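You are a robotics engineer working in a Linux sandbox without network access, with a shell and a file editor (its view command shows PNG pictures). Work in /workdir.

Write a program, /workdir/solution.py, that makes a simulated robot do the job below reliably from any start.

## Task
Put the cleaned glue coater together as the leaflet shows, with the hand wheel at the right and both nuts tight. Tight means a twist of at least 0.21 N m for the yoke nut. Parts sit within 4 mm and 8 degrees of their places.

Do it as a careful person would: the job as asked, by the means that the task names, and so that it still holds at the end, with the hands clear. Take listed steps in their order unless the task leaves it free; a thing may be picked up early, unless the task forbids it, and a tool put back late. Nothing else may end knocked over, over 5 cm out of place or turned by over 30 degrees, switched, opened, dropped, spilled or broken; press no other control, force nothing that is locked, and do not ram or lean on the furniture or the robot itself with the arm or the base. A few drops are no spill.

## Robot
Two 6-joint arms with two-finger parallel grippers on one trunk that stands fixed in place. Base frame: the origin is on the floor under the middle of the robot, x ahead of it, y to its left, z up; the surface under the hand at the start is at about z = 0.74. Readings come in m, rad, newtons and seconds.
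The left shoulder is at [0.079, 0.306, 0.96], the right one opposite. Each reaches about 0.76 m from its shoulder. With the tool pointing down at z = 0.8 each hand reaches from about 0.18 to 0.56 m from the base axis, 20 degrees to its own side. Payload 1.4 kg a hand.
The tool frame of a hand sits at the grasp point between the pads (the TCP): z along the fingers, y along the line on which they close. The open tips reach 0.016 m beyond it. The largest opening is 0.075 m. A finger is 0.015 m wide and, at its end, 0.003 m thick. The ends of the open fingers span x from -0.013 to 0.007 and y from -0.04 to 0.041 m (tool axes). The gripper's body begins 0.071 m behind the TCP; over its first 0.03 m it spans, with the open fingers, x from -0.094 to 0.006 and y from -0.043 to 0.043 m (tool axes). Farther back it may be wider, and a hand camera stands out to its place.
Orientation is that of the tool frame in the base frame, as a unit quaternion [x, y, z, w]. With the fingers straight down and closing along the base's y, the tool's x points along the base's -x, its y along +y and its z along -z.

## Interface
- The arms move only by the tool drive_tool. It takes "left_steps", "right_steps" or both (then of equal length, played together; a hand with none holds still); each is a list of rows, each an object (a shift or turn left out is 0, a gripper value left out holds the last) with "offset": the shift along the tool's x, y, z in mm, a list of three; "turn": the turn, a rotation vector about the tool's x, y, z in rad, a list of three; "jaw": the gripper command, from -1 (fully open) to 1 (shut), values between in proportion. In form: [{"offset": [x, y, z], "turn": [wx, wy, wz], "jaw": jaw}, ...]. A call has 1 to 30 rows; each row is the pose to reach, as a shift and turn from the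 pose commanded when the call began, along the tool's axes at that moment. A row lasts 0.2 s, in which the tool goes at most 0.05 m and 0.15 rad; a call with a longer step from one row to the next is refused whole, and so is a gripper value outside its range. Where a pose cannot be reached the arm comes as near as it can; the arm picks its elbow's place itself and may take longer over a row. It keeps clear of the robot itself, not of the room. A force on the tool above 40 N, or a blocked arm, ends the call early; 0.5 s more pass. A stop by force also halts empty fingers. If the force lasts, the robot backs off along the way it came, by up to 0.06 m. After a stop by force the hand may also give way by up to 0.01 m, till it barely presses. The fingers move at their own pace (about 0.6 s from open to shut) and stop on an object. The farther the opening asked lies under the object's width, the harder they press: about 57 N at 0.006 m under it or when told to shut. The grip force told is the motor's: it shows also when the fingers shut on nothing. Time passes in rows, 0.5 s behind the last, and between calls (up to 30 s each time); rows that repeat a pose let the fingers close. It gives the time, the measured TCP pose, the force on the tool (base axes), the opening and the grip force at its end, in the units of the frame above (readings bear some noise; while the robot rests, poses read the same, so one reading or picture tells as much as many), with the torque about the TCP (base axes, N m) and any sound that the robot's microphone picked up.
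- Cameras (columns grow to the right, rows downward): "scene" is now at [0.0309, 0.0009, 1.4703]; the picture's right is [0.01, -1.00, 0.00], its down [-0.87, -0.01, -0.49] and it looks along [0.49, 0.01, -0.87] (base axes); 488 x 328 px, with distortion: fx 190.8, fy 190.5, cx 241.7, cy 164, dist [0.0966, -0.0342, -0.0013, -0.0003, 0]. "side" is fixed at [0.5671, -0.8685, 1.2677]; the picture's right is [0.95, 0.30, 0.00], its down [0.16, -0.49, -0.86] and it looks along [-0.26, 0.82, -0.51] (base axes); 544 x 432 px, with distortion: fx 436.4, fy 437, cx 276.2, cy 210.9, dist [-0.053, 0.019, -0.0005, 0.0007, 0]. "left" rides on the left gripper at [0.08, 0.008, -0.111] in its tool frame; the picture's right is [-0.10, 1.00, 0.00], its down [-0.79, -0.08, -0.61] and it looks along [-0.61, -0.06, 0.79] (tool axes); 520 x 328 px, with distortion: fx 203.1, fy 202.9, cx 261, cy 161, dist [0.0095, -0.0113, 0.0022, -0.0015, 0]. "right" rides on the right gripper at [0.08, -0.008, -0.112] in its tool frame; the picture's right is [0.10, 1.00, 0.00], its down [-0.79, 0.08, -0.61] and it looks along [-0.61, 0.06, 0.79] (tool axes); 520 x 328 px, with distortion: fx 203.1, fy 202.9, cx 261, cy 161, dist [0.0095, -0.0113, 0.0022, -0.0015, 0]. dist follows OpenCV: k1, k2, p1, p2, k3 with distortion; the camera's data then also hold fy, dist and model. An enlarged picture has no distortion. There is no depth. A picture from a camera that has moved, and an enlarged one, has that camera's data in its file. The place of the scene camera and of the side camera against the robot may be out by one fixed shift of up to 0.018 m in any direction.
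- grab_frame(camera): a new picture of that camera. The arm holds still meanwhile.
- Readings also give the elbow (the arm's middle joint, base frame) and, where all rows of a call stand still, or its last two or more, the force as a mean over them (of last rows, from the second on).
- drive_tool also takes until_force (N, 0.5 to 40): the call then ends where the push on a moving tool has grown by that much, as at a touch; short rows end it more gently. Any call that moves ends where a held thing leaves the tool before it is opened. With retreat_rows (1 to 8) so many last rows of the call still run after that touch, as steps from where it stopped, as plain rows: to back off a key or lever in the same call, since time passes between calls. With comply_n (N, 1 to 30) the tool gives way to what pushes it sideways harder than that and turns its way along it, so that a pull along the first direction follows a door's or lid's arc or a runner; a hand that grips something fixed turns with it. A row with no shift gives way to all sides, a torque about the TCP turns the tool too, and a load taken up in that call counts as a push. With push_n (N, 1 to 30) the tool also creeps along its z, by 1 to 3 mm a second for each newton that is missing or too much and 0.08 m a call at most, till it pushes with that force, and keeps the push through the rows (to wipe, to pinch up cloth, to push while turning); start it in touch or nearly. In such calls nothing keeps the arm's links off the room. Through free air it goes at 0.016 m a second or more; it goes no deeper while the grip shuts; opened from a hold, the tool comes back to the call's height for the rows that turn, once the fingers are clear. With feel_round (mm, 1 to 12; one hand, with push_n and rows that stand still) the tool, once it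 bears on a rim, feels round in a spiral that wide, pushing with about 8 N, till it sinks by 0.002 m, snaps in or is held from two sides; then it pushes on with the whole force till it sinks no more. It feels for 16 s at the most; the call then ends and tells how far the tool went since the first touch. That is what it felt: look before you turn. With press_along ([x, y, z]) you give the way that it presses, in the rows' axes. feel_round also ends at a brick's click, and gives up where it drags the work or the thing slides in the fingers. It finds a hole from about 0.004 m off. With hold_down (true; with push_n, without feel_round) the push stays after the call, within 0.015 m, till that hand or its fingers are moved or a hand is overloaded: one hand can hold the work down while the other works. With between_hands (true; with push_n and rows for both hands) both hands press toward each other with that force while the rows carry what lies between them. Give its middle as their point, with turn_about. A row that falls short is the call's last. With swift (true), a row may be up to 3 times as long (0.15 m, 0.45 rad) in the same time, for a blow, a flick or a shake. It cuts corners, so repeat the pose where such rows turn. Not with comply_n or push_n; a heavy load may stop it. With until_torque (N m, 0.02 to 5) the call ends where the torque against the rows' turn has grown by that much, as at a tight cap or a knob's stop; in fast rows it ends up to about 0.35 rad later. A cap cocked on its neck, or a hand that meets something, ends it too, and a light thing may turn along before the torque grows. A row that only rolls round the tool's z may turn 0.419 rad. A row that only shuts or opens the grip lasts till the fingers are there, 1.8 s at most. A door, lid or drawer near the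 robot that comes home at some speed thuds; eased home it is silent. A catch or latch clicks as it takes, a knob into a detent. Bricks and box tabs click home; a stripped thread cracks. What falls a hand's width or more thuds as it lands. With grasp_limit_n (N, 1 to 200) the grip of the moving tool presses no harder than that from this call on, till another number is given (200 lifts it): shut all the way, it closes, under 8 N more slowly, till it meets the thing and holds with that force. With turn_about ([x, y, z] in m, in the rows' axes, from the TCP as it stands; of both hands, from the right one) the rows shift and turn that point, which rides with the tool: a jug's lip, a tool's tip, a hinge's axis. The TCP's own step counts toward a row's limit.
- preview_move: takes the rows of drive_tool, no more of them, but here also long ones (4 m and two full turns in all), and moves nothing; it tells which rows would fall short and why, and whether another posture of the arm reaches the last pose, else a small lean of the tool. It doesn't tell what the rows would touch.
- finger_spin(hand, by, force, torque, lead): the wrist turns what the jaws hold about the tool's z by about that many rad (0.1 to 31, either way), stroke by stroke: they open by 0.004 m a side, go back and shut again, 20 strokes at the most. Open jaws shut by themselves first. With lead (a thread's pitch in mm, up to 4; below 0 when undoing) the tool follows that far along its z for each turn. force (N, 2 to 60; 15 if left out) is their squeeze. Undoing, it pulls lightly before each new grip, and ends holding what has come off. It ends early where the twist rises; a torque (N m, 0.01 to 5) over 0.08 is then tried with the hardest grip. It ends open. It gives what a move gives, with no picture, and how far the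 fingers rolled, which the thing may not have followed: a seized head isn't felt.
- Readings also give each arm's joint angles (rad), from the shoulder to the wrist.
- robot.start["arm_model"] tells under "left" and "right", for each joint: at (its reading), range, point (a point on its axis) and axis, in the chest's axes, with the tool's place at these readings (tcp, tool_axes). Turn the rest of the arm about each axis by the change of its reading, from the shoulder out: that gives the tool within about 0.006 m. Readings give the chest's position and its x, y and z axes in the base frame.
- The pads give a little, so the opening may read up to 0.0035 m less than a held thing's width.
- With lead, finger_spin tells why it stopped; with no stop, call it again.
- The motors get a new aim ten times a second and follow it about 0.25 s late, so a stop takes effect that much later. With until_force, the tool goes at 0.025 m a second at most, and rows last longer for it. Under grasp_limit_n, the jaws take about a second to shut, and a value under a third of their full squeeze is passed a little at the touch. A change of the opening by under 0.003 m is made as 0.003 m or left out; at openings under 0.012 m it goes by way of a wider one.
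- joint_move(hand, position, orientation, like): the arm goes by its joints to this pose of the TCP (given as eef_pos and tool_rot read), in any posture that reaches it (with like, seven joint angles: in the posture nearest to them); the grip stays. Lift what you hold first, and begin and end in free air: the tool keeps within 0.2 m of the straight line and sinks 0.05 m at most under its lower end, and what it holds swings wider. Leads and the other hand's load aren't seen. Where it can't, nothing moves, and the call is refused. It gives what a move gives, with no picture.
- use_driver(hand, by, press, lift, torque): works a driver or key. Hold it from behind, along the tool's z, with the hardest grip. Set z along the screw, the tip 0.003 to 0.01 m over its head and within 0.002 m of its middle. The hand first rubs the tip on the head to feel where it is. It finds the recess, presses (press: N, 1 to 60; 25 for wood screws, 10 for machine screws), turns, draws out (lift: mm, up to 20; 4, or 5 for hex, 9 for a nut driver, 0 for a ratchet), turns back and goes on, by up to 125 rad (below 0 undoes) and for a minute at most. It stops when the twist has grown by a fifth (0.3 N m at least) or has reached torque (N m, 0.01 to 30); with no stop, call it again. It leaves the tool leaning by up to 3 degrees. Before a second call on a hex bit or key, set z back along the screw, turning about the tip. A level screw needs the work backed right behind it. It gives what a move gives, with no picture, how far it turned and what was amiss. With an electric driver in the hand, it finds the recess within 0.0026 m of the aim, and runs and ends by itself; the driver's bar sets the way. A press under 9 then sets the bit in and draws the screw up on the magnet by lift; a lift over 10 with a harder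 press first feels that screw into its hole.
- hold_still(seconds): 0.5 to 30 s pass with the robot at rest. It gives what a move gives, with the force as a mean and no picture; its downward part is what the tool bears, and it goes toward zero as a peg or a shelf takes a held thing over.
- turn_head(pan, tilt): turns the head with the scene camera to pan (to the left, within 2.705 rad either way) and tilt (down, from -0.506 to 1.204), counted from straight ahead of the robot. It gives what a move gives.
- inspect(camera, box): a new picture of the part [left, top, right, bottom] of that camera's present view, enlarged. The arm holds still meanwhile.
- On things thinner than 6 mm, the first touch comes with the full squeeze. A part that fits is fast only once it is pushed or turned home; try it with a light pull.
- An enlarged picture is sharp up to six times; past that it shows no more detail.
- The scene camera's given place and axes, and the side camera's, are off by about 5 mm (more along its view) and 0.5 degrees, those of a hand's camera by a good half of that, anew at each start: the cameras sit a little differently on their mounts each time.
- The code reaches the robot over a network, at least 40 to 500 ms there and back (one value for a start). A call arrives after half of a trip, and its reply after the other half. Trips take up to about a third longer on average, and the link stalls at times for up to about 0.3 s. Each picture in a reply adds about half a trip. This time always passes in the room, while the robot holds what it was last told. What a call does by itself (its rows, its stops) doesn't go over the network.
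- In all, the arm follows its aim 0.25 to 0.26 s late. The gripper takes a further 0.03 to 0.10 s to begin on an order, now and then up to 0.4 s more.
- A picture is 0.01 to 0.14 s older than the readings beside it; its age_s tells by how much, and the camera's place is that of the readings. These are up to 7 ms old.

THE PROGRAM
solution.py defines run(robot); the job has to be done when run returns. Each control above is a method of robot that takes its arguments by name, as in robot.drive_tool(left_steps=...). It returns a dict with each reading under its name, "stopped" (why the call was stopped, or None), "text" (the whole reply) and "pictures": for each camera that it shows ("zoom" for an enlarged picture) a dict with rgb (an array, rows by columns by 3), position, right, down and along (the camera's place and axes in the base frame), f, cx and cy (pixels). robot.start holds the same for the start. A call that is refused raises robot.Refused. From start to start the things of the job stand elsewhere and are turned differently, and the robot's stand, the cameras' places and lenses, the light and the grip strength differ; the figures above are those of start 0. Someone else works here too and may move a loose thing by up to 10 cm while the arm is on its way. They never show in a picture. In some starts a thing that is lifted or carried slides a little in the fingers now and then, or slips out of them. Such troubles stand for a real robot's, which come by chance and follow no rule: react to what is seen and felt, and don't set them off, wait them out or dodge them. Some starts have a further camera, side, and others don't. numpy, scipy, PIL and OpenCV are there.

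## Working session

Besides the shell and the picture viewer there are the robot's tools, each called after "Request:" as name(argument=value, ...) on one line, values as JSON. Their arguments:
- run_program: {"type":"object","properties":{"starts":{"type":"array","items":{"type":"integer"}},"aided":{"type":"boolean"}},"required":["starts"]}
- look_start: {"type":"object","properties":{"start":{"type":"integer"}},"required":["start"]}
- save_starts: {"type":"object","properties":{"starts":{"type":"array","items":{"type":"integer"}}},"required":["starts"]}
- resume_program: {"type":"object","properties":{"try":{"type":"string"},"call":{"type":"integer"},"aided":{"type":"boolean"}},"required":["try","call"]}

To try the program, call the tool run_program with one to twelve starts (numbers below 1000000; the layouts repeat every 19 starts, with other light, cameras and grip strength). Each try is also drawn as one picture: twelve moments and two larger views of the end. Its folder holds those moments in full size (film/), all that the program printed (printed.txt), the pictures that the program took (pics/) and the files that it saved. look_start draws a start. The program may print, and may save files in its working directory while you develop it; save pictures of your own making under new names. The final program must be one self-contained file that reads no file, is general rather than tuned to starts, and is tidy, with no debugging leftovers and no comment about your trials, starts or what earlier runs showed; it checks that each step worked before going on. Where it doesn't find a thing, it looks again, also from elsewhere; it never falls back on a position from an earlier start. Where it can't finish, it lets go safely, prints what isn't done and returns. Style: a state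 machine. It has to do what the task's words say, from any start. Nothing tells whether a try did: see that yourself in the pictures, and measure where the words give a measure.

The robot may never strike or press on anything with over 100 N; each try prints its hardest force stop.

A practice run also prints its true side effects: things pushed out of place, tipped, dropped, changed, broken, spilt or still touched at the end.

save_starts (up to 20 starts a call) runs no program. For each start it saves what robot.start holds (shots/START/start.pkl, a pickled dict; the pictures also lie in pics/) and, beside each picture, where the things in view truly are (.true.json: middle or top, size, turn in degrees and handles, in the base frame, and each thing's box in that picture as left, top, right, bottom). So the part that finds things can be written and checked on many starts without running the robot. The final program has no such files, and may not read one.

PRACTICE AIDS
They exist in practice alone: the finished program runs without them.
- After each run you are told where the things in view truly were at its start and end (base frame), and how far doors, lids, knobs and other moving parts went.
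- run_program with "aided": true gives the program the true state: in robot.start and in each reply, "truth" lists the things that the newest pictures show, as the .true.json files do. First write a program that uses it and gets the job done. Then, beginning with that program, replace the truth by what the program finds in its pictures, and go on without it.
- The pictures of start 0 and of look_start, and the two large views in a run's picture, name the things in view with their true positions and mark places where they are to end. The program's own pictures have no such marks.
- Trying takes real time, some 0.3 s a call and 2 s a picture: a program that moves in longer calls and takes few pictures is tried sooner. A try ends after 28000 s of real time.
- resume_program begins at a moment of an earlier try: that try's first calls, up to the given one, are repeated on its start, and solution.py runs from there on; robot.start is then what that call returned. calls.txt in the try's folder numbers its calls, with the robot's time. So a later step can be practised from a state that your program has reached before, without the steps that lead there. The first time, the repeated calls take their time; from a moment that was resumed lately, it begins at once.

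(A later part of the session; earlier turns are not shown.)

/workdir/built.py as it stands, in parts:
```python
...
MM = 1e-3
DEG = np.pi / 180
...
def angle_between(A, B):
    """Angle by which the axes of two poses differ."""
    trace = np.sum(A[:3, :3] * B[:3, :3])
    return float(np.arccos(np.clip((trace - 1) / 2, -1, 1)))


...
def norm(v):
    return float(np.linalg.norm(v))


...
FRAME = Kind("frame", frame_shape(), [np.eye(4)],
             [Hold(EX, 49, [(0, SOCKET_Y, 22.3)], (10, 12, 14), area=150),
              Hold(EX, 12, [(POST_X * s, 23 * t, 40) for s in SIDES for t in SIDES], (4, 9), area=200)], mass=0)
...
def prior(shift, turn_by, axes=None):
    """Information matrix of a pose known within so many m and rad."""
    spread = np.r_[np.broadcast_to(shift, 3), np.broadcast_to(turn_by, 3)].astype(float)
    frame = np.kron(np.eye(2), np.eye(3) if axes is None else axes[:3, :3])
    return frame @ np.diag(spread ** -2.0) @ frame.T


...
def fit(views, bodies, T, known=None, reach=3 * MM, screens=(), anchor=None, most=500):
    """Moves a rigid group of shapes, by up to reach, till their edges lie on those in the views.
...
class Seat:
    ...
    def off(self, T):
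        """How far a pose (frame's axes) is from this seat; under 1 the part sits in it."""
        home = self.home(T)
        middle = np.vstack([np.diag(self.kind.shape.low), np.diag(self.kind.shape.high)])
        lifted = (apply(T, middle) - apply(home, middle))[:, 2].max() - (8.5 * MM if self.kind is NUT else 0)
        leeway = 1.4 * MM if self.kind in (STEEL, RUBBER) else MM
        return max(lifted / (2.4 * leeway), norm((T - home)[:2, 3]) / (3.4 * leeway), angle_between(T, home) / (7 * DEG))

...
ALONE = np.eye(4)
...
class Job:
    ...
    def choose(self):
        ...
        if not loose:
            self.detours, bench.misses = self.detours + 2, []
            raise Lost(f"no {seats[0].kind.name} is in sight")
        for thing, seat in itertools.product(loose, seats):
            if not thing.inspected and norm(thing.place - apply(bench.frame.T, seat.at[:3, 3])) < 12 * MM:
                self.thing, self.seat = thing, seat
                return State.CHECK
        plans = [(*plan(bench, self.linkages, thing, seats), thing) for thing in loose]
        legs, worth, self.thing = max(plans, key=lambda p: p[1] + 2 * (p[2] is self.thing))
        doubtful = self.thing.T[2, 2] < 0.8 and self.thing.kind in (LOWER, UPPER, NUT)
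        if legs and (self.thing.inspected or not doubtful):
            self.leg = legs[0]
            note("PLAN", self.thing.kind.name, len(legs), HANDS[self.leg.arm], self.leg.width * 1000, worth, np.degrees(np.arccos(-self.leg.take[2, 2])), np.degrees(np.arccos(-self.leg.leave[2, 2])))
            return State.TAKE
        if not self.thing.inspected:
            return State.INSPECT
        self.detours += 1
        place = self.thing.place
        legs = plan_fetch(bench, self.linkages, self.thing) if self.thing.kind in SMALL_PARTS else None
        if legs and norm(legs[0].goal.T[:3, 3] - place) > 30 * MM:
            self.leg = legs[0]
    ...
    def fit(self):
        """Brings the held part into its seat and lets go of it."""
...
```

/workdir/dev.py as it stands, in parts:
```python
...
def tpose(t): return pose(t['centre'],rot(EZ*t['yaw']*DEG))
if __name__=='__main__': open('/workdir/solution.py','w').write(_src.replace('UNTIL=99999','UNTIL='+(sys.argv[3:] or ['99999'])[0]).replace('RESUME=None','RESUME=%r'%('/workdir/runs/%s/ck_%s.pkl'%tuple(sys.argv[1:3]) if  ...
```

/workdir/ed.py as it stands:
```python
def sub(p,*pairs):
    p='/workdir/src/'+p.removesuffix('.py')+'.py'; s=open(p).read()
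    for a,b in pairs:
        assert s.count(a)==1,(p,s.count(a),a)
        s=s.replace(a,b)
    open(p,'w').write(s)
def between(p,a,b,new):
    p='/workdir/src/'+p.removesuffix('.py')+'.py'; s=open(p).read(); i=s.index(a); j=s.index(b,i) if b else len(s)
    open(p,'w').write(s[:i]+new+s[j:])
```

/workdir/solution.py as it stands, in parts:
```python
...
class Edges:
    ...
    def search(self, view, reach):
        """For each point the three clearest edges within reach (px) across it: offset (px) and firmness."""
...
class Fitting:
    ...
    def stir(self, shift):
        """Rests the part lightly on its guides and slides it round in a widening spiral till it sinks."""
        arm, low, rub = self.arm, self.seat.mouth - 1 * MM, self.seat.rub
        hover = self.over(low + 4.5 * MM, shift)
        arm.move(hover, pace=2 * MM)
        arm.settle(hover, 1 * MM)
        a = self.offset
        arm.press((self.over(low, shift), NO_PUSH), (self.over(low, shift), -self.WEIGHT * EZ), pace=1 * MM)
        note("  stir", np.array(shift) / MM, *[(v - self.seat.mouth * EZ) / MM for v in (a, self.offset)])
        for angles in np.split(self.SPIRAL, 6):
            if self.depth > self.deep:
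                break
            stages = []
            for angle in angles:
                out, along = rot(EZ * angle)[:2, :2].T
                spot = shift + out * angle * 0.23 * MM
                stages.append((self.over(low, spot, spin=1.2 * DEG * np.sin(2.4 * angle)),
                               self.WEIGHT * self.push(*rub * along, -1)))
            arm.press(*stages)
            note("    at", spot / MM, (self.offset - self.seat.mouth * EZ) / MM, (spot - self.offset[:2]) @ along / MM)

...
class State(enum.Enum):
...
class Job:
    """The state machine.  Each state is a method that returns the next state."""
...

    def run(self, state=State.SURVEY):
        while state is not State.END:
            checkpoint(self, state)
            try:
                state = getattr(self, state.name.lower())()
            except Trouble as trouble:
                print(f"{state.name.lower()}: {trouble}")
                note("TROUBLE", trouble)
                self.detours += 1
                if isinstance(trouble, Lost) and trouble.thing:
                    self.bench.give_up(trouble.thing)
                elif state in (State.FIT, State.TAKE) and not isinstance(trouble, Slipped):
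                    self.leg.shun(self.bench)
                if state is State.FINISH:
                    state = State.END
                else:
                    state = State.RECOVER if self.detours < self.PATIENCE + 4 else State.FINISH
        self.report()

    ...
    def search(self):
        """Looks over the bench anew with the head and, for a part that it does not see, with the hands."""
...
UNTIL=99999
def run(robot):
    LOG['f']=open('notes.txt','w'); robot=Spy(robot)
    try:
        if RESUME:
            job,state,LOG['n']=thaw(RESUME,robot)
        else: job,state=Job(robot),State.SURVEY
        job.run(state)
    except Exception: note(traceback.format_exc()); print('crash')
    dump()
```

```bash
cd /workdir; cat src/g_measure.py
```

```text
# ---------------------------------------------------------------- measuring with a hand's camera

ALONE = np.eye(4)


def extent(shape, T):
    """The corners of the box round a placed shape."""
    return apply(T, box(*np.c_[shape.low, shape.high].ravel()))


def slid(view, shape, guesses, span, screens, grain=None):
    """Each guess and where it matches best up to span m sideways, the best first; and how fine that is."""
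    scale = view.f / norm(view.eye - guesses[0][:3, 3])
    grain = max(grain or min(shape.radius / 22, 2 * MM), 1 / scale)
    outlines = view.outlines(round(scale * grain * 2) / 2)
    matches = [(*outlines.best(view, shape, T, span, screens), T) for T in guesses]
    return [match[1:] for match in sorted(matches, key=lambda m: -m[0])], grain


def locate(view, shape, guesses, span, spread, screens=(), grain=None, tried=3):
    """The best fit of a shape that lies up to span m sideways from one of the guessed poses."""
    matches, grain = slid(view, shape, guesses, span, screens, grain)
    return max((fit([view], [(shape, ALONE)], T, spread, 3 * grain, screens) for T, _ in matches[:tried]),
               key=lambda f: f.score)


def grounded(bench, kind, T, eye):
    """The pose, moved along the ray from an eye, in which a part touches the table or a mat."""
    ray = unit(T[:3, 3] - eye)
    for share in (1, 1, 0.5):
        T = shifted(T, ray * share * bench.height_of(kind, T) / max(-ray[2], 0.2))
    return T


def identify(view, bench, kind, place, span, screens, tried=6):
    """The best fit of a part that lies in any stance, also on the edge of a mat, near a place."""
    around = place + np.c_[ring(min(kind.shape.radius + 0.3 * span, 0.06), 16), np.zeros(16)]
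    rise, leans = (bench.ground(around) - TABLE_Z) / MAT_HEIGHT, [np.eye(3)]
    if 0 < rise.sum() < 16 and not kind.raised:
        across = np.cross(unit(rise @ (around - place)), EZ)
        leans += [rot(across * share * min(MAT_HEIGHT / kind.shape.radius, 0.55)) for share in (0.45, 0.9)]
    guesses = [grounded(bench, kind, pose(place, lean) @ stance, view.eye)
               for lean, stance in itertools.product(leans, kind.stances)]
    matches, grain = slid(view, kind.shape, guesses, span, screens)
    tilt = min(0.1 * (1 if len(leans) > 1 else 0.3), 2 * MM / kind.shape.radius)
    known = prior((5 * MM, 5 * MM, 1.5 * MM), (tilt, tilt, 8 * DEG))
    starts = [grounded(bench, kind, pose(T[:3, 3], guess[:3, :3]), view.eye) for T, guess in matches[:tried]]
    return max((fit([view], [(kind.shape, ALONE)], T, known, 3 * grain, screens) for T in starts),
               key=lambda f: f.score)


def tumbled(view, bench, kind, place, span, screens):
    """The best fits of a part that lies near a place in any way at all, as when it leans on something."""
    spins = Rotation.random(max(3000 // len(kind.alike), 400), 0).as_matrix()
    guesses = [grounded(bench, kind, pose(place, R), view.eye) for R in spins]
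    matches, grain = slid(view, kind.shape, guesses, span, screens, kind.shape.radius / 13)
    starts = (grounded(bench, kind, pose(T[:3, 3], guess[:3, :3]), view.eye) for T, guess in matches)
    starts = itertools.islice((T for T in starts if norm(T[:3, 3] - place) < 1.3 * span), 24)
    fits = [fit([view], [(kind.shape, ALONE)], T, prior(5 * MM, 10 * DEG), 3 * grain, screens) for T in starts]
    return sorted(fits, key=lambda f: -f.score)[:3]


def finger_shift(sights):
    """How far fingers, seen at several openings, stand from where the camera's stated place has them."""
    def settle(shift):
        for reach in np.array([2, 1.3, 0.9, 0.7, 0.7]) * MM:
            information, pull, score = np.eye(3) / (2.5 * MM) ** 2, -shift / (2.5 * MM) ** 2, 0.0
            for (view, gap), s in itertools.product(sights, SIDES):
                wide = reach * view.f / 0.14
                edges = Edges(view, FINGER_ENDS[s], pose(shift + s * gap / 2 * EY), most=None)
                offsets, firm = edges.search(view, wide)
                firm = firm / (1 + (2 * offsets / wide) ** 2) ** 2
                offset = np.take_along_axis(offsets, firm.argmax(1)[:, None], 1)[:, 0]
                near_tip = FINGER_ENDS[s].points[edges.index, 2] > -33 * MM
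                weight, slopes = edges.weight / 12 * firm.max(1) * edges.outline * near_tip, edges.rate
                information, pull = information + slopes.T * weight @ slopes, pull + slopes.T * weight @ offset
                score += weight.sum()
            shift = shift + np.linalg.solve(information, pull)
        return score, shift

    down = sights[0][0].T[:3, 1]
    starts = [(a * EY + b * down) * 2.2 * MM for a in range(-3, 4) for b in range(-2, 3, 2)]
    return max(map(settle, starts), key=lambda found: found[0])[1]


def find_mount(arm):
    """Measures where the camera sits on the gripper, by the outline of the fingers."""
    sights = []
    for opening in (20 * MM, 55 * MM):
        arm.set_jaws(opening)
        tips = box(-30, 6, -opening / MM / 2 - 8, opening / MM / 2 + 8, -20, 16) * MM
        view = arm.look(apply(arm.tool, tips), 5 * MM)
        view.T, view.screens = arm.read_mount, []
        sights.append((view, opening))
    arm.mount = shifted(arm.read_mount, -finger_shift(sights))


def at_tool(spread, frame, tool):
    """The covariance of a tool pose that is known from a sight of the frame."""
    carry = np.eye(6)
    carry[:3, 3:] = np.cross(tool[:3, 3] - frame[:3, 3], np.eye(3))
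    return carry @ (spread + np.diag(np.r_[[0.3 * MM] * 3, [0.08 * DEG] * 3] ** 2)) @ carry.T


def lookouts(arm, bench, count=160):
    """Safe postures of all sorts from which the hand's camera sees the whole frame."""
    random = np.random.default_rng(0)
    corners = extent(FRAME.shape, bench.frame.T)
    tree, middle = cKDTree(bench.cloud()[::4]), corners.mean(0)
    postures = []
    for q in random.uniform((-0.7, -0.2, 0.8, -0.2, 0.9, -1.8), (1.2, 1.1, 2.5, 1.45, 2.25, 1.8), (12000, 6)):
        tool = arm.linkage.read_tool(q)
        if not (0.84 < tool[2, 3] < 1.04 and 0.22 < tool[0, 3] < middle[0] and tool[2, 2] < -0.55
                and -0.45 < arm.linkage.side * tool[1, 3] < 0.1):
            continue
        arm.camera.T = tool @ arm.mount
        body = gripper_corners(tool[None], WIDEST)[0]
        if (0.18 < norm(arm.camera.eye - middle) < 0.46 and body[:, 2].min() > TABLE_Z + 0.1
                and arm.camera.within(arm.camera.project(corners)[0], 0).mean() > 0.8
                and tree.query(body)[0].min() > 0.07
                and not PALM_SCREEN.hides(apply(inv(tool), middle[None]), arm.mount[:3, 3], 0.01)[0]):
            postures.append(q)
        if len(postures) == count:
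            break
    return postures


def calibrate(arm, bench, sights=7):
    """Learns an arm's errors from sights of the frame out of the most telling postures."""
    frame, linkage = bench.frame.T, arm.linkage
    linkage.error, linkage.sightings = 0 * linkage.error, []
    postures = lookouts(arm, bench)
    gains = []
    for q in postures:
        slopes, tool = linkage.sensitivity(q), linkage.tool(q)
        gains.append(slopes.T @ np.linalg.solve(at_tool(np.diag([3e-7] * 3 + [3e-6] * 3), frame, tool), slopes))
    known = np.eye(len(linkage.error))
    for _ in range(min(sights + 6, len(postures))):
        seen = len(linkage.sightings)
        worth = np.linalg.slogdet(known + np.array(gains))[1]
        if seen < 2:
            worth += 300 * np.minimum([linkage.tool(q)[2, 3] for q in postures], 0.98)
        q, gain = postures.pop(worth.argmax()), gains.pop(worth.argmax())
        try:
            arm.follow(arm.route(bench, q, 25 * MM if seen > 1 else 60 * MM))
        except NoWay:
            continue
        if arm.mount is arm.read_mount:
            find_mount(arm)
            arm.set_jaws(WIDEST)
        span = (0.055, 0.035, 0.025, 0.015)[min(seen, 3)]
        view = arm.look(extent(FRAME.shape, frame), span / 2)
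        middle = apply(frame, 0.06 * EZ)
        ray = unit(middle - view.eye)
        guesses = [shifted(about(middle, rot(ray * roll * span * 0.8)) @ frame, ray * far * span * 0.35)
                   for roll in range(-2, 3) for far in (-1, 0, 1)]
        found = locate(view, FRAME.shape, guesses, span, prior(0.03, 0.1))
        found = max(found, fit([view], [(FRAME.shape, ALONE)], found.T, prior(0.03, 0.1), 10 * MM), key=lambda f: f.score)
        note("calibrate", arm.hand, seen, found.share, mm(step_between(frame, found.T)))
        if found.share > 0.42:
            tool = frame @ inv(found.T) @ arm.tool
            linkage.learn(arm.q, tool, at_tool(np.linalg.inv(found.information), frame, tool))
            known += gain
        if len(linkage.sightings) == sights:
            return
    if len(linkage.sightings) < 4:
        raise Trouble(f"the {arm.hand} hand's camera does not find the frame")


def screens_near(bench, thing):
    """The known things near a thing, which may hide it."""
    near = [t for t in bench.things if t is not thing
            and norm(t.place - thing.place) < t.kind.shape.radius + thing.kind.shape.radius + 0.05]
    return [(t.kind.shape, t.T, 0.8 * MM) for t in near]


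def sight_frame(arm, bench, views, spread):
    """Corrects the arm's pose and its views by where the frame shows; tells whether it showed."""
    views.append(arm.look(extent(FRAME.shape, bench.frame.T), 0))
    T, screens, fits = bench.frame.T, screens_near(bench, bench.frame), []
    bodies = [body for body in bench.assembly() if body[0] in (FRAME.shape, YOKE.shape)]
    screens = [s for s in screens if all(s[0] is not shape for shape, _ in bodies)]
    for wide in (spread, 3.5 * MM, 6 * MM):
        fits.append(fit(views, bodies, T, prior(wide, wide / 0.25), 3 * wide, screens))
        if fits[-1].share > 0.56:
            break
    found = max(fits, key=lambda f: f.score)
    note("frame", found.share, mm(step_between(T, found.T)))
    if found.share < 0.43:
        return False
    motion = T @ inv(found.T)
    arm.linkage.drift = motion @ arm.linkage.drift
    for view in views:
        view.correct(motion)
    return True


def find_frame(arm, bench):
    """Measures the frame anew after it has been moved."""
    for attempt in range(3):
        view = arm.look(extent(FRAME.shape, bench.frame.T), 15 * MM)
        guesses = [bench.frame.T @ turn(EZ, a * 3 * DEG) for a in range(-3, 4)]
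        found = locate(view, FRAME.shape, guesses, 25 * MM, prior((0.02, 0.02, 0.004), (0.01, 0.01, 0.1)),
                       screens_near(bench, bench.frame))
        note("find frame", found.share, mm(step_between(bench.frame.T, found.T)))
        if found.share > 0.45:
            return bench.move_frame(found.T)
        for q in lookouts(arm, bench, attempt + 1)[-1:]:
            arm.follow(arm.route(bench, q))
    raise Lost("the frame is not found")


def fit_part(views, kind, T, screens):
    """The fit of a part near a pose; several views judge it each alone, as they agree only within their doubt."""
    bodies = [(kind.shape, ALONE)]
    found = fit(views, bodies, T, prior(4 * MM, np.array([3, 3, 15 if kind is NUT else 3]) * DEG, T), 6 * MM, screens)
    if len(views) == 1:
        return found
    each = [fit([view], bodies, found.T, prior(view.doubt, 0.5 * DEG), 2 * view.doubt, screens) for view in views]
    return Fit(found.T, found.information, sum(f.found for f in each), sum(f.expected for f in each))


def or_twin(views, kind, found, screens):
    """A part's fit, or that of the part turned over if it shows clearly better."""
    twins = [fit_part(views, kind, T, screens) for T in kind.twins(found.T)]
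    return max([found, *twins], key=lambda f: f.score + 0.07 * found.expected * (f is found))


def measure_loose(arm, bench, thing):
    """The pose of the thing in front of the open fingers."""
    kind, screens, known = thing.kind, screens_near(bench, thing), prior(4 * MM, 3 * DEG)
    views, bodies, found = [arm.look(extent(kind.shape, thing.T), 12 * MM)], [(kind.shape, ALONE)], None
    if kind is not FRAME and bench.in_frame(thing.T) and sight_frame(arm, bench, views, 2 * MM):
        found = fit(views[:1], bodies, thing.T, prior(1 * MM, 1.5 * DEG), 3 * MM, screens)
    if not found or found.share < 0.45:
        found = max(locate(views[0], kind.shape, [thing.T], 12 * MM, known, screens),
                    fit(views[:1], bodies, thing.T, known, 8 * MM, screens), key=lambda f: f.score)
    if kind is not FRAME:
        found = or_twin(views[:1], kind, found, screens)
        if found.share < 0.52:
            other = recognise([arm.look(extent(kind.shape, thing.T), 35 * MM)], bench, thing, 35 * MM)
            found = other if other.share > found.share + 0.1 else found
    note("take", kind.name, found.share, mm(step_between(thing.T, found.T)))
    if found.share < 0.38:
        raise Lost(f"the {kind.name} is not where it was", thing)
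    return kind.nearest(found.T, thing.T)


def measure_grip(arm, bench, view, spread):
    """Fits the held part between the fingers, where it may have slid; tells whether it showed."""
    held, tool = arm.held, arm.tool
    held.T, shape, screens = arm.load, held.kind.shape, screens_near(bench, held)

    def loose(by):
        return prior((by, 0.4 * MM, by), (1.2 * DEG, by / 0.025, 1.2 * DEG), tool)

    found = fit([view], [(shape, ALONE)], held.T, loose(spread), 3 * spread, screens)
    if found.share < 0.62:
        slid = [tool @ turn(EY, a * 7 * DEG) @ arm.grip for a in range(-3, 4)]
        other = locate(view, shape, slid, 8 * MM, loose(3 * MM), screens)
        if other.share > found.share + 0.06 and abs((inv(tool) @ other.T - arm.grip)[1, 3]) < 2 * MM:
            found = other
    note("grip", found.share, found.expected, mm(step_between(arm.grip, inv(tool) @ found.T)))
    if found.share > 0.4 and found.found > 150:
        arm.grip, held.T = inv(tool) @ found.T, found.T
    return found.share > 0.3


def find_in_seat(arm, bench, thing, seat):
    """Where a part that was let go in its seat shows from two or three sides, or None."""
    shape, frame = thing.kind.shape, bench.frame.T
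    thing.T = frame @ seat.home(inv(frame) @ thing.T)
    guesses = [shifted(thing.T, h * EZ) for h in np.arange(0, seat.mouth + 8 * MM, 5 * MM)]
    views, best, screens = [], None, screens_near(bench, thing)
    for _ in tour(arm, bench, thing, 5):
        pair = [arm.look(extent(shape, thing.T), 10 * MM)]
        if not sight_frame(arm, bench, pair, 2 * MM):
            continue
        views.append(pair[0])
        if len(views) > 1:
            known = prior(3 * MM, 4 * DEG)
            best = or_twin(views, thing.kind, fit_part(views, thing.kind, thing.T, screens), screens)
            if best.share < 0.6:
                views.append(pair[1])
                starts = [locate(view, shape, guesses, 4 * MM, known, screens).T for view in (views[0], *pair)]
                best = max([best] + [fit_part(views, thing.kind, T, screens) for T in starts],
                           key=lambda f: f.share * (f.found > 100))
            note("CHECK", thing.kind.name, best.share, best.expected, mm(step_between(inv(frame) @ thing.T, inv(frame) @ best.T)), seat.off(inv(frame) @ best.T))
            if len(views) > 3 or best.share > 0.45 and seat.off(inv(frame) @ best.T) < 1:
                break
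    return best.T if best and best.share > 0.4 else None


def recognise(views, bench, thing, span):
    """The best fit of a loose part that may lie in another stance, up to span m from where it was."""
    kind, screens = thing.kind, screens_near(bench, thing)
    starts = [identify(view, bench, kind, thing.place, span, screens).T for view in views] + [thing.T]
    fits = [fit_part(views, kind, T, screens) for T in starts]
    if not any(f.share > 0.58 and f.found > 100 for f in fits):
        starts = [f.T for view in views for f in tumbled(view, bench, kind, thing.place, span, screens)]
        usual = np.median([f.expected for f in fits])
        fits += [f for f in (fit_part(views, kind, T, screens) for T in starts)
                 if f.share > 0.52 and f.expected > 0.6 * usual]
    found = or_twin(views, kind, max(fits, key=lambda f: f.score if f.found > 100 else -np.inf), screens)
    note("recognise", kind.name, found.share, found.found, mm(step_between(thing.T, kind.nearest(found.T, thing.T))))
    return found


def tour(arm, bench, thing, count, steep=0):
    """Takes the hand's camera to one vantage on a thing after the other."""
    for tool in itertools.islice(vantages(arm, bench, thing, steep), count):
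        try:
            arm.travel(bench, tool)
        except NoWay:
            continue
        yield


def vantages(arm, bench, thing, steep):
    """Safe tool poses from which the hand's camera sees a thing, the best first and then unlike ones.

    steep is the worth of standing high above it.
    """
    axes = np.array([rot(EZ * bearing) @ rot(EY * (np.pi - tilt)) @ rot(EZ * roll)
                     for bearing in np.arange(-120, 121, 30) * DEG for tilt in np.arange(5, 70, 15) * DEG
                     for roll in np.arange(-90, 91, 30) * DEG])
    tools = np.concatenate([backed(np.array([pose(thing.place, R) for R in axes]), d) for d in (0.08, 0.13, 0.2)])
    tools = tools[arm.linkage.slack(arm.linkage.joints(tools)) > 0.12]
    if len(tools):
        apart, above = bench.clearance(arm.linkage, tools, WIDEST, bench.cloud())
        tools = tools[np.minimum(apart, above) > 0.023]
    eyes = (tools @ arm.mount)[:, :3, 3]
    points = thing.cloud[::max(1, len(thing.cloud) // 40)]
    others = [(shape, inv(T)) for shape, T, _ in screens_near(bench, thing)]
    merit = steep * eyes[:, 2] - 2 * np.linalg.norm(eyes - thing.place, axis=1)
    for k, eye in enumerate(eyes):
        hidden = [shape.hides(apply(back, points), apply(back, eye)) for shape, back in others]
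        merit[k] -= np.mean(np.any(hidden, axis=0))
    ways = unit(eyes - thing.place)
    while np.isfinite(merit).any():
        best = merit.argmax()
        merit[ways @ ways[best] > np.cos(20 * DEG)] = -np.inf
        merit -= 0.6 * np.maximum(ways @ ways[best], 0.4)
        yield tools[best]
```

```bash
cd /workdir; cat > final.py <<'E'
"""Builds the delivered file: the sources without the development harness and its calls."""
import glob,re,ast,sys
src=''.join(open(f).read() for f in sorted(glob.glob('/workdir/src/[a-j]_*.py')))
lines=[l for l in src.split('\n') if not re.match(r'\s*(note|checkpoint)\(',l) and l.strip()!='a = self.offset']
src='\n'.join(lines).replace('    def run(self, state=State.SURVEY):\n','    def run(self):\n        state = State.SURVEY\n')
src=src.rstrip('\n')+'\n\n\ndef run(robot):\n    Job(robot).run()\n'
tree=ast.parse(src)
assert not re.search(r'\bnote\(|\bmm\(|checkpoint|open\(|pickle|truth',src)
for k,l in enumerate(src.split('\n')):
    if len(l)>120: print('long',k+1,len(l),l.strip()[:60])
import collections
names=collections.Counter(re.findall(r'[A-Za-z_][A-Za-z_0-9]*',src))
defs=set()
for n in ast.walk(tree):
    if isinstance(n,(ast.FunctionDef,ast.ClassDef)): defs.add(n.name)
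    if isinstance(n,ast.Name) and isinstance(n.ctx,ast.Store): defs.add(n.id)
    if isinstance(n,ast.Attribute) and isinstance(n.ctx,ast.Store): defs.add(n.attr)
    if isinstance(n,ast.arg): defs.add(n.arg)
print('once:',sorted(d for d in defs if names[d]==1))
loads={n.attr for n in ast.walk(tree) if isinstance(n,ast.Attribute) and isinstance(n.ctx,ast.Load)}
print('attr never read:',sorted({n.attr for n in ast.walk(tree) if isinstance(n,ast.Attribute) and isinstance(n.ctx,ast.Store)}-loads))
for f in ast.walk(tree):
    if isinstance(f,ast.FunctionDef):
        st={n.id for n in ast.walk(f) if isinstance(n,ast.Name) and isinstance(n.ctx,ast.Store)}|{a.arg for a in f.args.args}
        ld={n.id for n in ast.walk(f) if isinstance(n,ast.Name) and isinstance(n.ctx,ast.Load)}
        if st-ld-{'_','self'}: print('unused in',f.name,st-ld-{'_','self'})
open(sys.argv[1] if len(sys.argv)>1 else '/workdir/solution.py','w').write(src)
print(len(src.split('\n')),'lines')
E
python3 final.py /tmp/final_try.py; cat src/h_survey.py; cat /tmp/d1 /tmp/d2
```

```text
long 1031 121 return max(lifted / (2.4 * leeway), norm((T - home)[:2, 3]) 
long 1995 122 found = max(found, fit([view], [(FRAME.shape, ALONE)], found
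once: ['__call__', '__len__', 'choose', 'finish', 'make_room', 'rake', 'recover', 'screw', 'set_down']
attr never read: []
unused in spot_frame {'count'}
unused in choose {'worth'}
3084 lines


# ---------------------------------------------------------------- the head camera

WORK_AREA = Shape([box(200, 800, -620, 700, 740, 760)], spacing=500)
SEARCH_AREA = Shape([box(-130, 130, -130, 130, 0, 20)], spacing=500)


def panorama(robot, camera, points, zoom):
    """One picture of these points, put together from enlarged ones."""
    pixels = camera.project(points)[0]
    low, high = (np.clip(p, 0, camera.size) for p in (pixels.min(0) - 4, pixels.max(0) + 4))
    tile = np.round(camera.size / zoom)
    counts = np.ceil((high - low) / (tile - 3)).astype(int)
    start = np.clip((low + high - counts * (tile - 3)) / 2, 0, None)
    views = []
    for k in itertools.product(*map(range, counts)):
        corner = np.minimum(start + np.array(k) * (tile - 3), camera.size - tile)
        reply = robot.inspect(camera="scene", box=[int(v) for v in np.r_[corner, corner + tile]])
        views.append(View(reply["pictures"]["zoom"]))
    f = camera.f * zoom
    low = np.min([-v.centre / v.f * f for v in views], 0)
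    high = np.max([(v.size - v.centre) / v.f * f for v in views], 0)
    size = tuple((high - low).astype(int))
    total, weight = np.zeros((*size[::-1], 3), np.float32), np.zeros(size[::-1], np.float32)
    for view in views:
        warp = np.c_[np.eye(2) * f / view.f, -low - view.centre * f / view.f]
        inner = np.pad(np.ones(view.size[::-1] - 4, np.float32), 2)
        share = cv2.warpAffine(cv2.distanceTransform(inner.astype(np.uint8), cv2.DIST_C, 3), warp, size)
        total += cv2.warpAffine(view.rgb, warp, size, borderMode=cv2.BORDER_REPLICATE) * share[..., None]
        weight += share
    rgb = (total / np.maximum(weight, 1e-6)[..., None]).astype(np.uint8)
    rgb = cv2.inpaint(rgb, (weight == 0).astype(np.uint8), 1, cv2.INPAINT_TELEA)
    return View({"rgb": rgb, "f": f, "cx": -low[0], "cy": -low[1]}, views[0].T)


def from_above(view):
    """The level of the mats in a view, as a far camera straight above would see it."""
    level, size = TABLE_Z + MAT_HEIGHT, np.array([720, 400])
    top = View({"rgb": np.zeros((*size[::-1], 3), np.uint8), "f": 5000, "cx": size[0] / 2, "cy": size[1] / 2},
               pose((0.52, 0.03, level + 10), np.c_[-EY, -EX, -EZ]))
    grid = np.stack(np.meshgrid(*map(np.arange, size)), -1)
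    pixels = view.project(top.on_level(grid, level))[0].astype(np.float32)
    top.rgb = cv2.remap(cv2.GaussianBlur(view.rgb, (0, 0), 0.8), pixels, None, cv2.INTER_LINEAR,
                        borderMode=cv2.BORDER_REPLICATE)
    return top


def silhouette(view, shape, T):
    """Which pixels of a view a placed shape covers."""
    mask = np.zeros(view.size[::-1], np.uint8)
    for piece in shape.pieces:
        points = apply(T, piece)
        ahead = (points - view.eye) @ view.T[:3, 2] - 0.02
        a, b = np.nonzero((ahead[:, None] > 0) & (ahead < 0))
        cuts = points[a] + (points[b] - points[a]) * (ahead[a] / (ahead[a] - ahead[b]))[:, None]
        if ahead.max() > 0:
            pixels = view.project(np.vstack([points[ahead > 0], cuts]))[0]
            cv2.fillConvexPoly(mask, cv2.convexHull(np.round(pixels).astype(np.int32)), 1)
    return mask


def greenish(colours):
    return (colours[..., 1] < -0.3) & (colours[..., 2] > 0.9 * colours[..., 1])


def level(T, z=TABLE_Z):
    """The upright pose at a height that is nearest to a pose."""
    return pose(np.r_[T[:2, 3], z], rot(EZ * yaw_of(T)))


def spot_frame(view, bodies):
    """The best fit of the frame, with the parts in it, to one of the largest green things in the work area."""
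    area = silhouette(view, WORK_AREA, ALONE) > 0
    colours = view.tones() - np.median(view.tones()[area], 0)
    count, _, stats, middles = cv2.connectedComponentsWithStats(
        cv2.morphologyEx((area & greenish(colours)).astype(np.uint8), cv2.MORPH_OPEN, disc(2)))
    known = prior(0.015, (0.01, 0.01, 0.1))
    for blob in np.argsort(-stats[1:, cv2.CC_STAT_AREA])[:3] + 1:
        middle = pose(view.on_level(middles[blob], TABLE_Z + 0.025) - 0.025 * EZ)
        guesses = [middle @ spin @ pose(0.018 * EY) for spin in turns(EZ, 60)]
        matches = slid(view, FRAME.shape, guesses, 0.06, (), 3 * MM)[0]
        found = max((fit([view], bodies, T, known, 9 * MM) for T, _ in matches[:6]), key=lambda f: f.score)
        note("spot frame", found.share, found.T[:3, 3], yaw_of(found.T) / DEG)
        if found.share > 0.48:
            return found.T
    return None


def spot_mats(view, frame):
    """The poses of the mats on either side of the frame."""
    top, mats = from_above(view), []
    for side in SIDES:
        guesses = [pose((0.48, 0.05 + 0.3 * side, TABLE_Z), rot(EZ * a * DEG)) for a in np.arange(-24, 24.1, 1.5)]
        T = max((top.outlines(2).best(top, MAT, T, 0.2, most=220) for T in guesses), key=lambda s: s[0])[1]
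        found = fit([view], [(MAT, ALONE)], level(T), prior((0.01, 0.01, 0.002), (0.004, 0.004, 0.03)), 10 * MM,
                    [(FRAME.shape, frame, 0)])
        note("mat", found.share, found.T[:3, 3], yaw_of(found.T) / DEG)
        if found.share > 0.15:
            mats.append(level(found.T))
    return mats


class Scan:
    """A view of the bench, its colours against those of the mats, and where it shows more than wood."""

    SURE = 0.85

    def __init__(self, view, bench, earlier=None):
        self.view, self.bench = view, bench
        self.scale = view.f / norm(view.eye - view.on_level(view.centre, TABLE_Z))
        blank = np.zeros(view.size[::-1], np.uint8)
        free = sum((silhouette(view, shape, T) for shape, T, _ in view.screens), blank) == 0
        mats = [silhouette(view, MAT, T) for T in bench.mats]
        on_mat = np.minimum(sum(mats, blank), 1)
        regions = [free & (self.grown(mask, 6 * MM) > 0) for mask in (*mats, 1 - on_mat)]
        beside = regions[-1] & (self.grown(on_mat, 20 * MM) > 0)
        tones = view.tones()
        *usual, of_mats = [np.median(tones[m if m.sum() > 500 else free], 0)
                           for m in (*regions[:-1], beside, free & (on_mat > 0))]
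        woods = usual
        for _ in range(4):
            apart = [np.where(region, self.contrast(tones - wood), 9) for region, wood in zip(regions, woods)]
            weights = [(a < 1.5).astype(np.float32) for a in apart]
            woods = [(self.spread(tones * w[..., None]) + 0.03 * wood) / (self.spread(w)[..., None] + 0.03)
                     for w, wood in zip(weights, usual)]
        self.colours, on_frame = tones - of_mats, silhouette(view, FRAME.shape, bench.frame.T)
        self.odd = np.clip(1.25 * (np.min(apart, 0) - 1), 0, 1) * free
        self.odd *= 1 - self.grown(on_frame, 3 * MM) * self.grown(greenish(self.colours).astype(np.uint8), 2 * MM)
        self.unknown = (free & (silhouette(view, WORK_AREA, ALONE) > 0)).astype(np.uint8)
        slopes = sum(cv2.Sobel(tones, cv2.CV_32F, *way) ** 2 for way in ((1, 0), (0, 1))).sum(2)
        self.crisp = slopes / (slopes + 0.3)
        self.covered, self.tried = 1 - free.astype(np.uint8), []
        for thing in bench.things[1:]:
            self.explain(thing)
        self.on_frame = self.grown(on_frame, 2.5 * MM)
        bulk = (self.odd > 0.3) * (1 - (on_mat | self.on_frame | self.covered))
        bulk = cv2.morphologyEx(bulk, cv2.MORPH_CLOSE, disc(4))
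        core = 1 - self.grown(1 - bulk, 42 * MM)
        self.bulk = self.grown(core, 42 * MM) | self.grown(core, 60 * MM) * bulk
        self.unknown *= 1 - self.grown(self.bulk, 3 * MM) * (1 - self.changed(earlier))
        for shape, T in bench.stands:
            self.unknown *= 1 - self.grown(silhouette(view, shape, T), 1.5 * MM)

    @staticmethod
    def contrast(d):
        return np.hypot(np.hypot(d[..., 1] / 0.065, d[..., 2] / 0.085), np.maximum(d[..., 0] / 0.3, -d[..., 0] / 0.6))

    def grown(self, mask, by):
        """A mask, widened by about so many m."""
        return (cv2.distanceTransform(1 - mask, cv2.DIST_L2, 5) <= by * self.scale).astype(np.uint8)

    def spread(self, picture, by=35 * MM):
        """A picture, blurred over about so many m."""
        small = cv2.resize(picture, None, fx=0.25, fy=0.25, interpolation=cv2.INTER_AREA)
        return cv2.resize(cv2.GaussianBlur(small, (0, 0), by * self.scale / 4), picture.shape[1::-1])

    def changed(self, earlier):
        """Where the view differs from an earlier picture out of the same place."""
        if earlier is None:
            return 0
        apart = tones_of(self.view.rgb, 1.6) - tones_of(cv2.resize(earlier, tuple(self.view.size)), 1.6)
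        apart = self.contrast(apart - np.median(apart[::8, ::8], (0, 1))) > 1
        return self.grown(cv2.morphologyEx(apart.astype(np.uint8), cv2.MORPH_OPEN, disc(2)), 3 * MM)

    def explain(self, thing):
        cover = silhouette(self.view, thing.kind.shape, thing.T)
        self.covered |= cover
        self.unknown *= 1 - self.grown(cover, 2.5 * MM)

    def table_edge(self):
        """The line (normal and offset) along which the wood ends toward the robot."""
        y, best = np.arange(-0.35, 0.45, 0.01), []
        near = np.mean([T[0, 3] for T in self.bench.mats or [self.bench.frame.T]]) + MAT.low[0]
        for angle, x in itertools.product(np.arange(-25, 25.1, 1) * DEG, near + np.arange(-0.13, 0.02, 0.004)):
            line = np.c_[x - y * np.tan(angle), y, np.full(len(y), TABLE_Z)]
            pixels = self.view.project(line + np.array([-24, -16, -8, 4, 12, 20])[:, None, None] * MM * EX)[0]
            cols, rows = np.moveaxis(np.clip(pixels, 0, self.view.size - 1).astype(int), -1, 0)
            odd = self.odd[rows, cols].mean(1)
            best.append((odd[:3].sum() - odd[3:].sum(), np.cos(angle), np.sin(angle), -(x + 0.014) * np.cos(angle)))
        return np.array(max(best)[1:])

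    def walls(self):
        """Points on upright walls that rise from the foot of every large thing that is no part."""
        rows, cols = np.nonzero(self.bulk[:-1, ::4] > (self.bulk | self.covered | self.on_frame)[1:, ::4])
        feet = self.view.on_level(np.c_[4 * cols, rows], TABLE_Z)
        feet = feet[(self.bench.inside(feet) > 0.2) & (feet[:, 0] < 0.9) & (np.abs(feet[:, 1]) < 0.9)]
        x, y, _ = (feet - self.view.eye).T
        bearing, distance = np.arctan2(y, x), np.hypot(x, y)
        hidden = (np.abs(bearing[:, None] - bearing) < 2.5 * DEG) & (distance[:, None] > distance + 0.06)
        feet = feet[~hidden.any(1)]
        return (feet + np.arange(0, 0.3, 0.008)[:, None, None] * EZ).reshape(-1, 3)

    def candidates(self, kind, count):
        """The things of a kind that show best where nothing known stands, with their merit."""
        view, bench = self.view, self.bench
        colour, spread = np.reshape(kind.colour, (2, 3)).astype(np.float32)
        like = (0.2 + 0.8 * self.odd) / (1 + (((self.colours - colour) / spread) ** 2).sum(2) / 8) ** 2
        like *= 1 - 0.5 * self.on_frame
        size = np.sort(kind.shape.high - kind.shape.low)[1]
        heat = self.spread(like * self.unknown, 0.3 * size) * self.spread(self.crisp * self.unknown, 0.4 * size) ** 0.7
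        screens, found = [(t.kind.shape, t.T, 0.8 * MM) for t in bench.things], []
        while len(found) < count + 3 and sum(merit > self.SURE for merit, _ in found) < count and heat.max() > 0.01:
            row, col = np.unravel_index(heat.argmax(), heat.shape)
            cv2.circle(heat, (int(col), int(row)), int(0.6 * size * self.scale) + 1, 0, -1)
            place = view.on_level((col, row), TABLE_Z + MAT_HEIGHT + 0.5 * size)
            if bench.inside(place) < 0 or any(k is kind and norm(p - place) < 0.5 * size for k, p in self.tried):
                continue
            self.tried.append((kind, place))
            best = identify(view, bench, kind, place, max(0.8 * kind.shape.radius, 0.014),
                            [s for s in screens if norm(s[1][:3, 3] - place) < 0.25])
            cover = silhouette(view, kind.shape, best.T)
            whole = view.within(view.project(apply(best.T, kind.cloud))[0]).mean() > 0.7
            if whole and cover.any() and all(norm(t.place - best.T[:3, 3]) > 0.6 * size for _, t in found):
                around = self.grown(cover, 0.15 * size + 2 * MM)
                border = around > self.grown(cover, 2 * MM)
                spill = (self.odd * self.unknown)[border].mean() if border.any() else 1.0
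                likeness = like[cover > 0].mean()
                missed = sum(t.kind is kind and norm(t.place - best.T[:3, 3]) < size for t in bench.misses)
                merit = best.share + min(0.5 * likeness, 1.8 * likeness - 0.26) - 0.5 * min(spill, 0.4) - 0.15 * missed
                found.append((merit, Thing(kind, best.T)))
                note("  candidate", kind.name, merit, best.share, likeness, spill, best.T[:3, 3])
                heat *= 1 - around
        return found

    def add_missing(self):
        """Puts on the bench every missing part that shows in this view; gives the doubtful candidates too."""
        bench, found = self.bench, []
        for kinds in (LARGE_PARTS, SMALL_PARTS):
            for least in (self.SURE, 0.72, 0.55):
                found += [f for kind in kinds if bench.lacks(kind) for f in self.candidates(kind, bench.lacks(kind))]
                for merit, thing in sorted(found, key=lambda f: -f[0]):
                    if merit > least and thing.kind in kinds and bench.lacks(thing.kind) and self.is_new(thing):
                        bench.things.append(thing)
                        self.explain(thing)
                        note("found", thing.kind.name, merit, thing.place)
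        return [(merit, thing) for merit, thing in found if self.is_new(thing)]

    def is_new(self, thing):
        return self.covered[silhouette(self.view, thing.kind.shape, thing.T) > 0].mean() < 0.45


class Head:
    """The camera on the head; fix is the motion that makes up for the error of its stated place."""

    GAZES = ((0.03, 1.0), (0.25, 1.15), (-0.2, 0.85))

    def __init__(self, robot):
        self.robot, self.camera, self.fix = robot, None, np.eye(4)

    def look(self, points):
        view = panorama(self.robot, self.camera, points, 5)
        view.correct(self.fix)
        return view

    def survey(self):
        """All that the head sees of the bench."""
        for pan, tilt in self.GAZES:
            self.robot.turn_head(pan=pan, tilt=tilt)
            self.camera, self.fix = View(self.robot.grab_frame(camera="scene")["pictures"]["scene"]), np.eye(4)
            view = self.look(WORK_AREA.corners)
            T = spot_frame(view, [(FRAME.shape, ALONE)])
            if T is not None:
                self.fix = level(T) @ inv(T)
                view.correct(self.fix)
                return map_bench(view, level(T))
        raise Trouble("the frame is not found")


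def map_bench(view, frame):
    bench = Bench(Thing(FRAME, frame))
    bench.mats = spot_mats(view, frame)
    scan = Scan(view, bench)
    bench.front = scan.table_edge()
    scan.add_missing()
    bench.stands, bench.backdrop = [(STANDS[t.kind], t.T) for t in bench.things if t.kind in STANDS], view.rgb
    bench.fixtures = np.vstack([scan.walls()] + [apply(T, PEGS) for T in bench.mats if T[1, 3] < frame[1, 3]]
                               + [apply(T, shape.skin(4 * MM)) for shape, T in bench.stands])
    return bench


def follow_frame(view, bench):
    """Takes over where the frame shows in a view of the head; tells whether it has moved."""
    T, bodies = bench.frame.T, bench.assembly()
    found = fit([view], bodies, T, prior((0.01, 0.01, 0.001), (0.004, 0.004, 0.05)), 15 * MM)
    note("follow frame", found.share, mm(step_between(T, found.T)))
    seen = found.T if found.share > 0.48 else spot_frame(view, bodies)
    if seen is None or norm((seen - T)[:2, 3]) < 6 * MM and angle_between(level(seen), T) < 2 * DEG:
        return False
    bench.move_frame(level(seen))
    return True


def review(view, bench):
    """Forgets the loose parts that do not show where they were, and looks for all that are missing.

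    Gives the candidates that stay doubtful, with their merit.
    """
    for thing in bench.loose():
        shape = thing.kind.shape
        screens = [(t.kind.shape, t.T, 0.8 * MM) for t in bench.things if t is not thing]
        found = fit([view], [(shape, ALONE)], thing.T, prior(2 * MM, 2 * DEG), 5 * MM, screens)
        if found.share < 0.42 and found.expected > 0.3 * Edges(view, shape, thing.T).weight.sum():
            note("forget", thing.kind.name, found.share, thing.place)
            bench.things.remove(thing)
    return Scan(view, bench, bench.backdrop).add_missing()
```

```bash
cd /workdir; cat > e2.py <<'E'
from ed import *
sub('h_survey',('count, _, stats, middles = cv2','_, _, stats, middles = cv2'))
sub('d_reach',('        return max(lifted / (2.4 * leeway), norm((T - home)[:2, 3]) / (3.4 * leeway), angle_between(T, home) / (7 * DEG))',
'        aside = norm((T - home)[:2, 3])\n        return max(lifted / (2.4 * leeway), aside / (3.4 * leeway), angle_between(T, home) / (7 * DEG))'))
sub('g_measure',('        found = max(found, fit([view], [(FRAME.shape, ALONE)], found.T, prior(0.03, 0.1), 10 * MM), key=lambda f: f.score)',
'        again = fit([view], [(FRAME.shape, ALONE)], found.T, prior(0.03, 0.1), 10 * MM)\n        found = max(found, again, key=lambda f: f.score)'))
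sub('j_job',('legs, worth, self.thing = max(','legs, _, self.thing = max('),('self.leg.width * 1000, worth, ','self.leg.width * 1000, _, '))
E
python3 e2.py; python3 final.py /tmp/final_try.py; sleep 420; cat /tmp/d1 /tmp/d2
```

```text
once: ['__call__', '__len__', 'choose', 'finish', 'make_room', 'rake', 'recover', 'screw', 'set_down']
attr never read: []
3086 lines
22 no layout 3
24 5 moved:nut[ 0.84 -0.16] pull[0.39 0.05] tr lo lo> lo st mi rake **FAIL norake [0.71  0.315 0.764]** **UNDONE** 22
26 7 moved:nut[ 0.56 -0.38] fe> pull[0.38 0.1 ] tr lo lo> lo st mi mi> mi ru up up sl sl yo nu (21) nu (21) fe> fe> fe 54
28 9 moved:uppe[ 0.48 -0.31] pull[0.38 0.02] tr lo lo st mi mi> mi ru up up sl sl> sl yo nu (21) nu (21) fe 43
30 11 moved:slee[ 0.55 -0.26] pull[0.39 0.07] tr lo lo st mi mi ru up up> up sl sl> sl yo nu (21) nu (20) fe 42
32 13 moved:trou[0.44 0.35] pull[0.46 0.03] tr lo lo> lo st mi mi> mi ru up up> up sl sl> sl yo nu (21) nu (15) fe 48
34 15 moved:nut[ 0.7  -0.27] pull[0.41 0.03] tr lo lo st mi mi ru up up sl sl yo nu (21) nu (16) fe 23
36 17 moved:midd[ 0.51 -0.34] pull[ 0.47 -0.04] tr lo lo st mi mi ru up up sl sl yo nu (21) rake nu (13) fe 35
38 0 moved:midd[ 0.39 -0.26] fe> pull[0.39 0.02] tr lo lo st mi mi ru up up sl sl yo nu (21) nu (21) fe 26
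40 2 moved:nut[ 0.63 -0.46] pull[0.39 0.03] tr lo lo> lo> lo st mi mi ru up up sl sl yo nu (21) nu (21) fe 52
42 4 moved:uppe[ 0.36 -0.29] pull[0.38 0.07] tr lo lo> lo st mi mi ru up up> up sl sl yo nu (21) nu (21) fe 42
44 6 moved:nut[ 0.59 -0.17] pull[0.42 0.03] tr lo lo> lo st mi mi ru up up sl sl yo nu (21) nu (20) fe 22
3 no layout 3
5 5 moved:lowe[ 0.62 -0.06] pull[0.4  0.04] tr lo lo st mi mi ru up up sl sl yo nu> nu (21) rake nu (21) fe 63
7 7 moved:lowe[ 0.42 -0.37] fe> pull[0.39 0.11] tr lo lo> lo st mi mi> mi ru up up sl sl yo nu (21) nu (21) fe> fe> fe 43
9 9 moved:lowe[ 0.34 -0.3 ] pull[0.39 0.01] tr lo lo st mi mi> mi> mi ru up up sl sl> sl yo nu (21) nu (21) fe 49
11 11 moved:uppe[ 0.48 -0.16] pull[0.39 0.08] tr lo lo> lo st mi mi ru up up> up sl sl> sl yo nu (21) nu (21) fe 43
13 13 moved:slee[ 0.55 -0.43] pull[0.46 0.01] tr lo lo> lo st mi mi> mi ru up up> up sl sl yo nu (17) nu (21) fe 37
15 15 pull[0.42 0.03] tr lo lo st mi mi ru up up sl sl yo nu (21) nu (17) fe 22
17 17 moved:feed[0.42 0.08] fe> pull[ 0.47 -0.02] tr lo lo st mi mi ru up up sl sl yo nu (21) rake **FAIL norake [ 0.754 -0.289  0.748]** **UNDONE** 37
19 0 moved:feed[0.36 0.09] fe> pull[0.41 0.01] tr lo lo st mi mi ru up up sl sl yo nu (21) nu (21) fe 38
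21 2 moved:uppe[ 0.49 -0.39] pull[0.39 0.03] tr lo lo> lo> lo st mi mi ru up up sl sl yo nu (21) nu (21) fe 69
```

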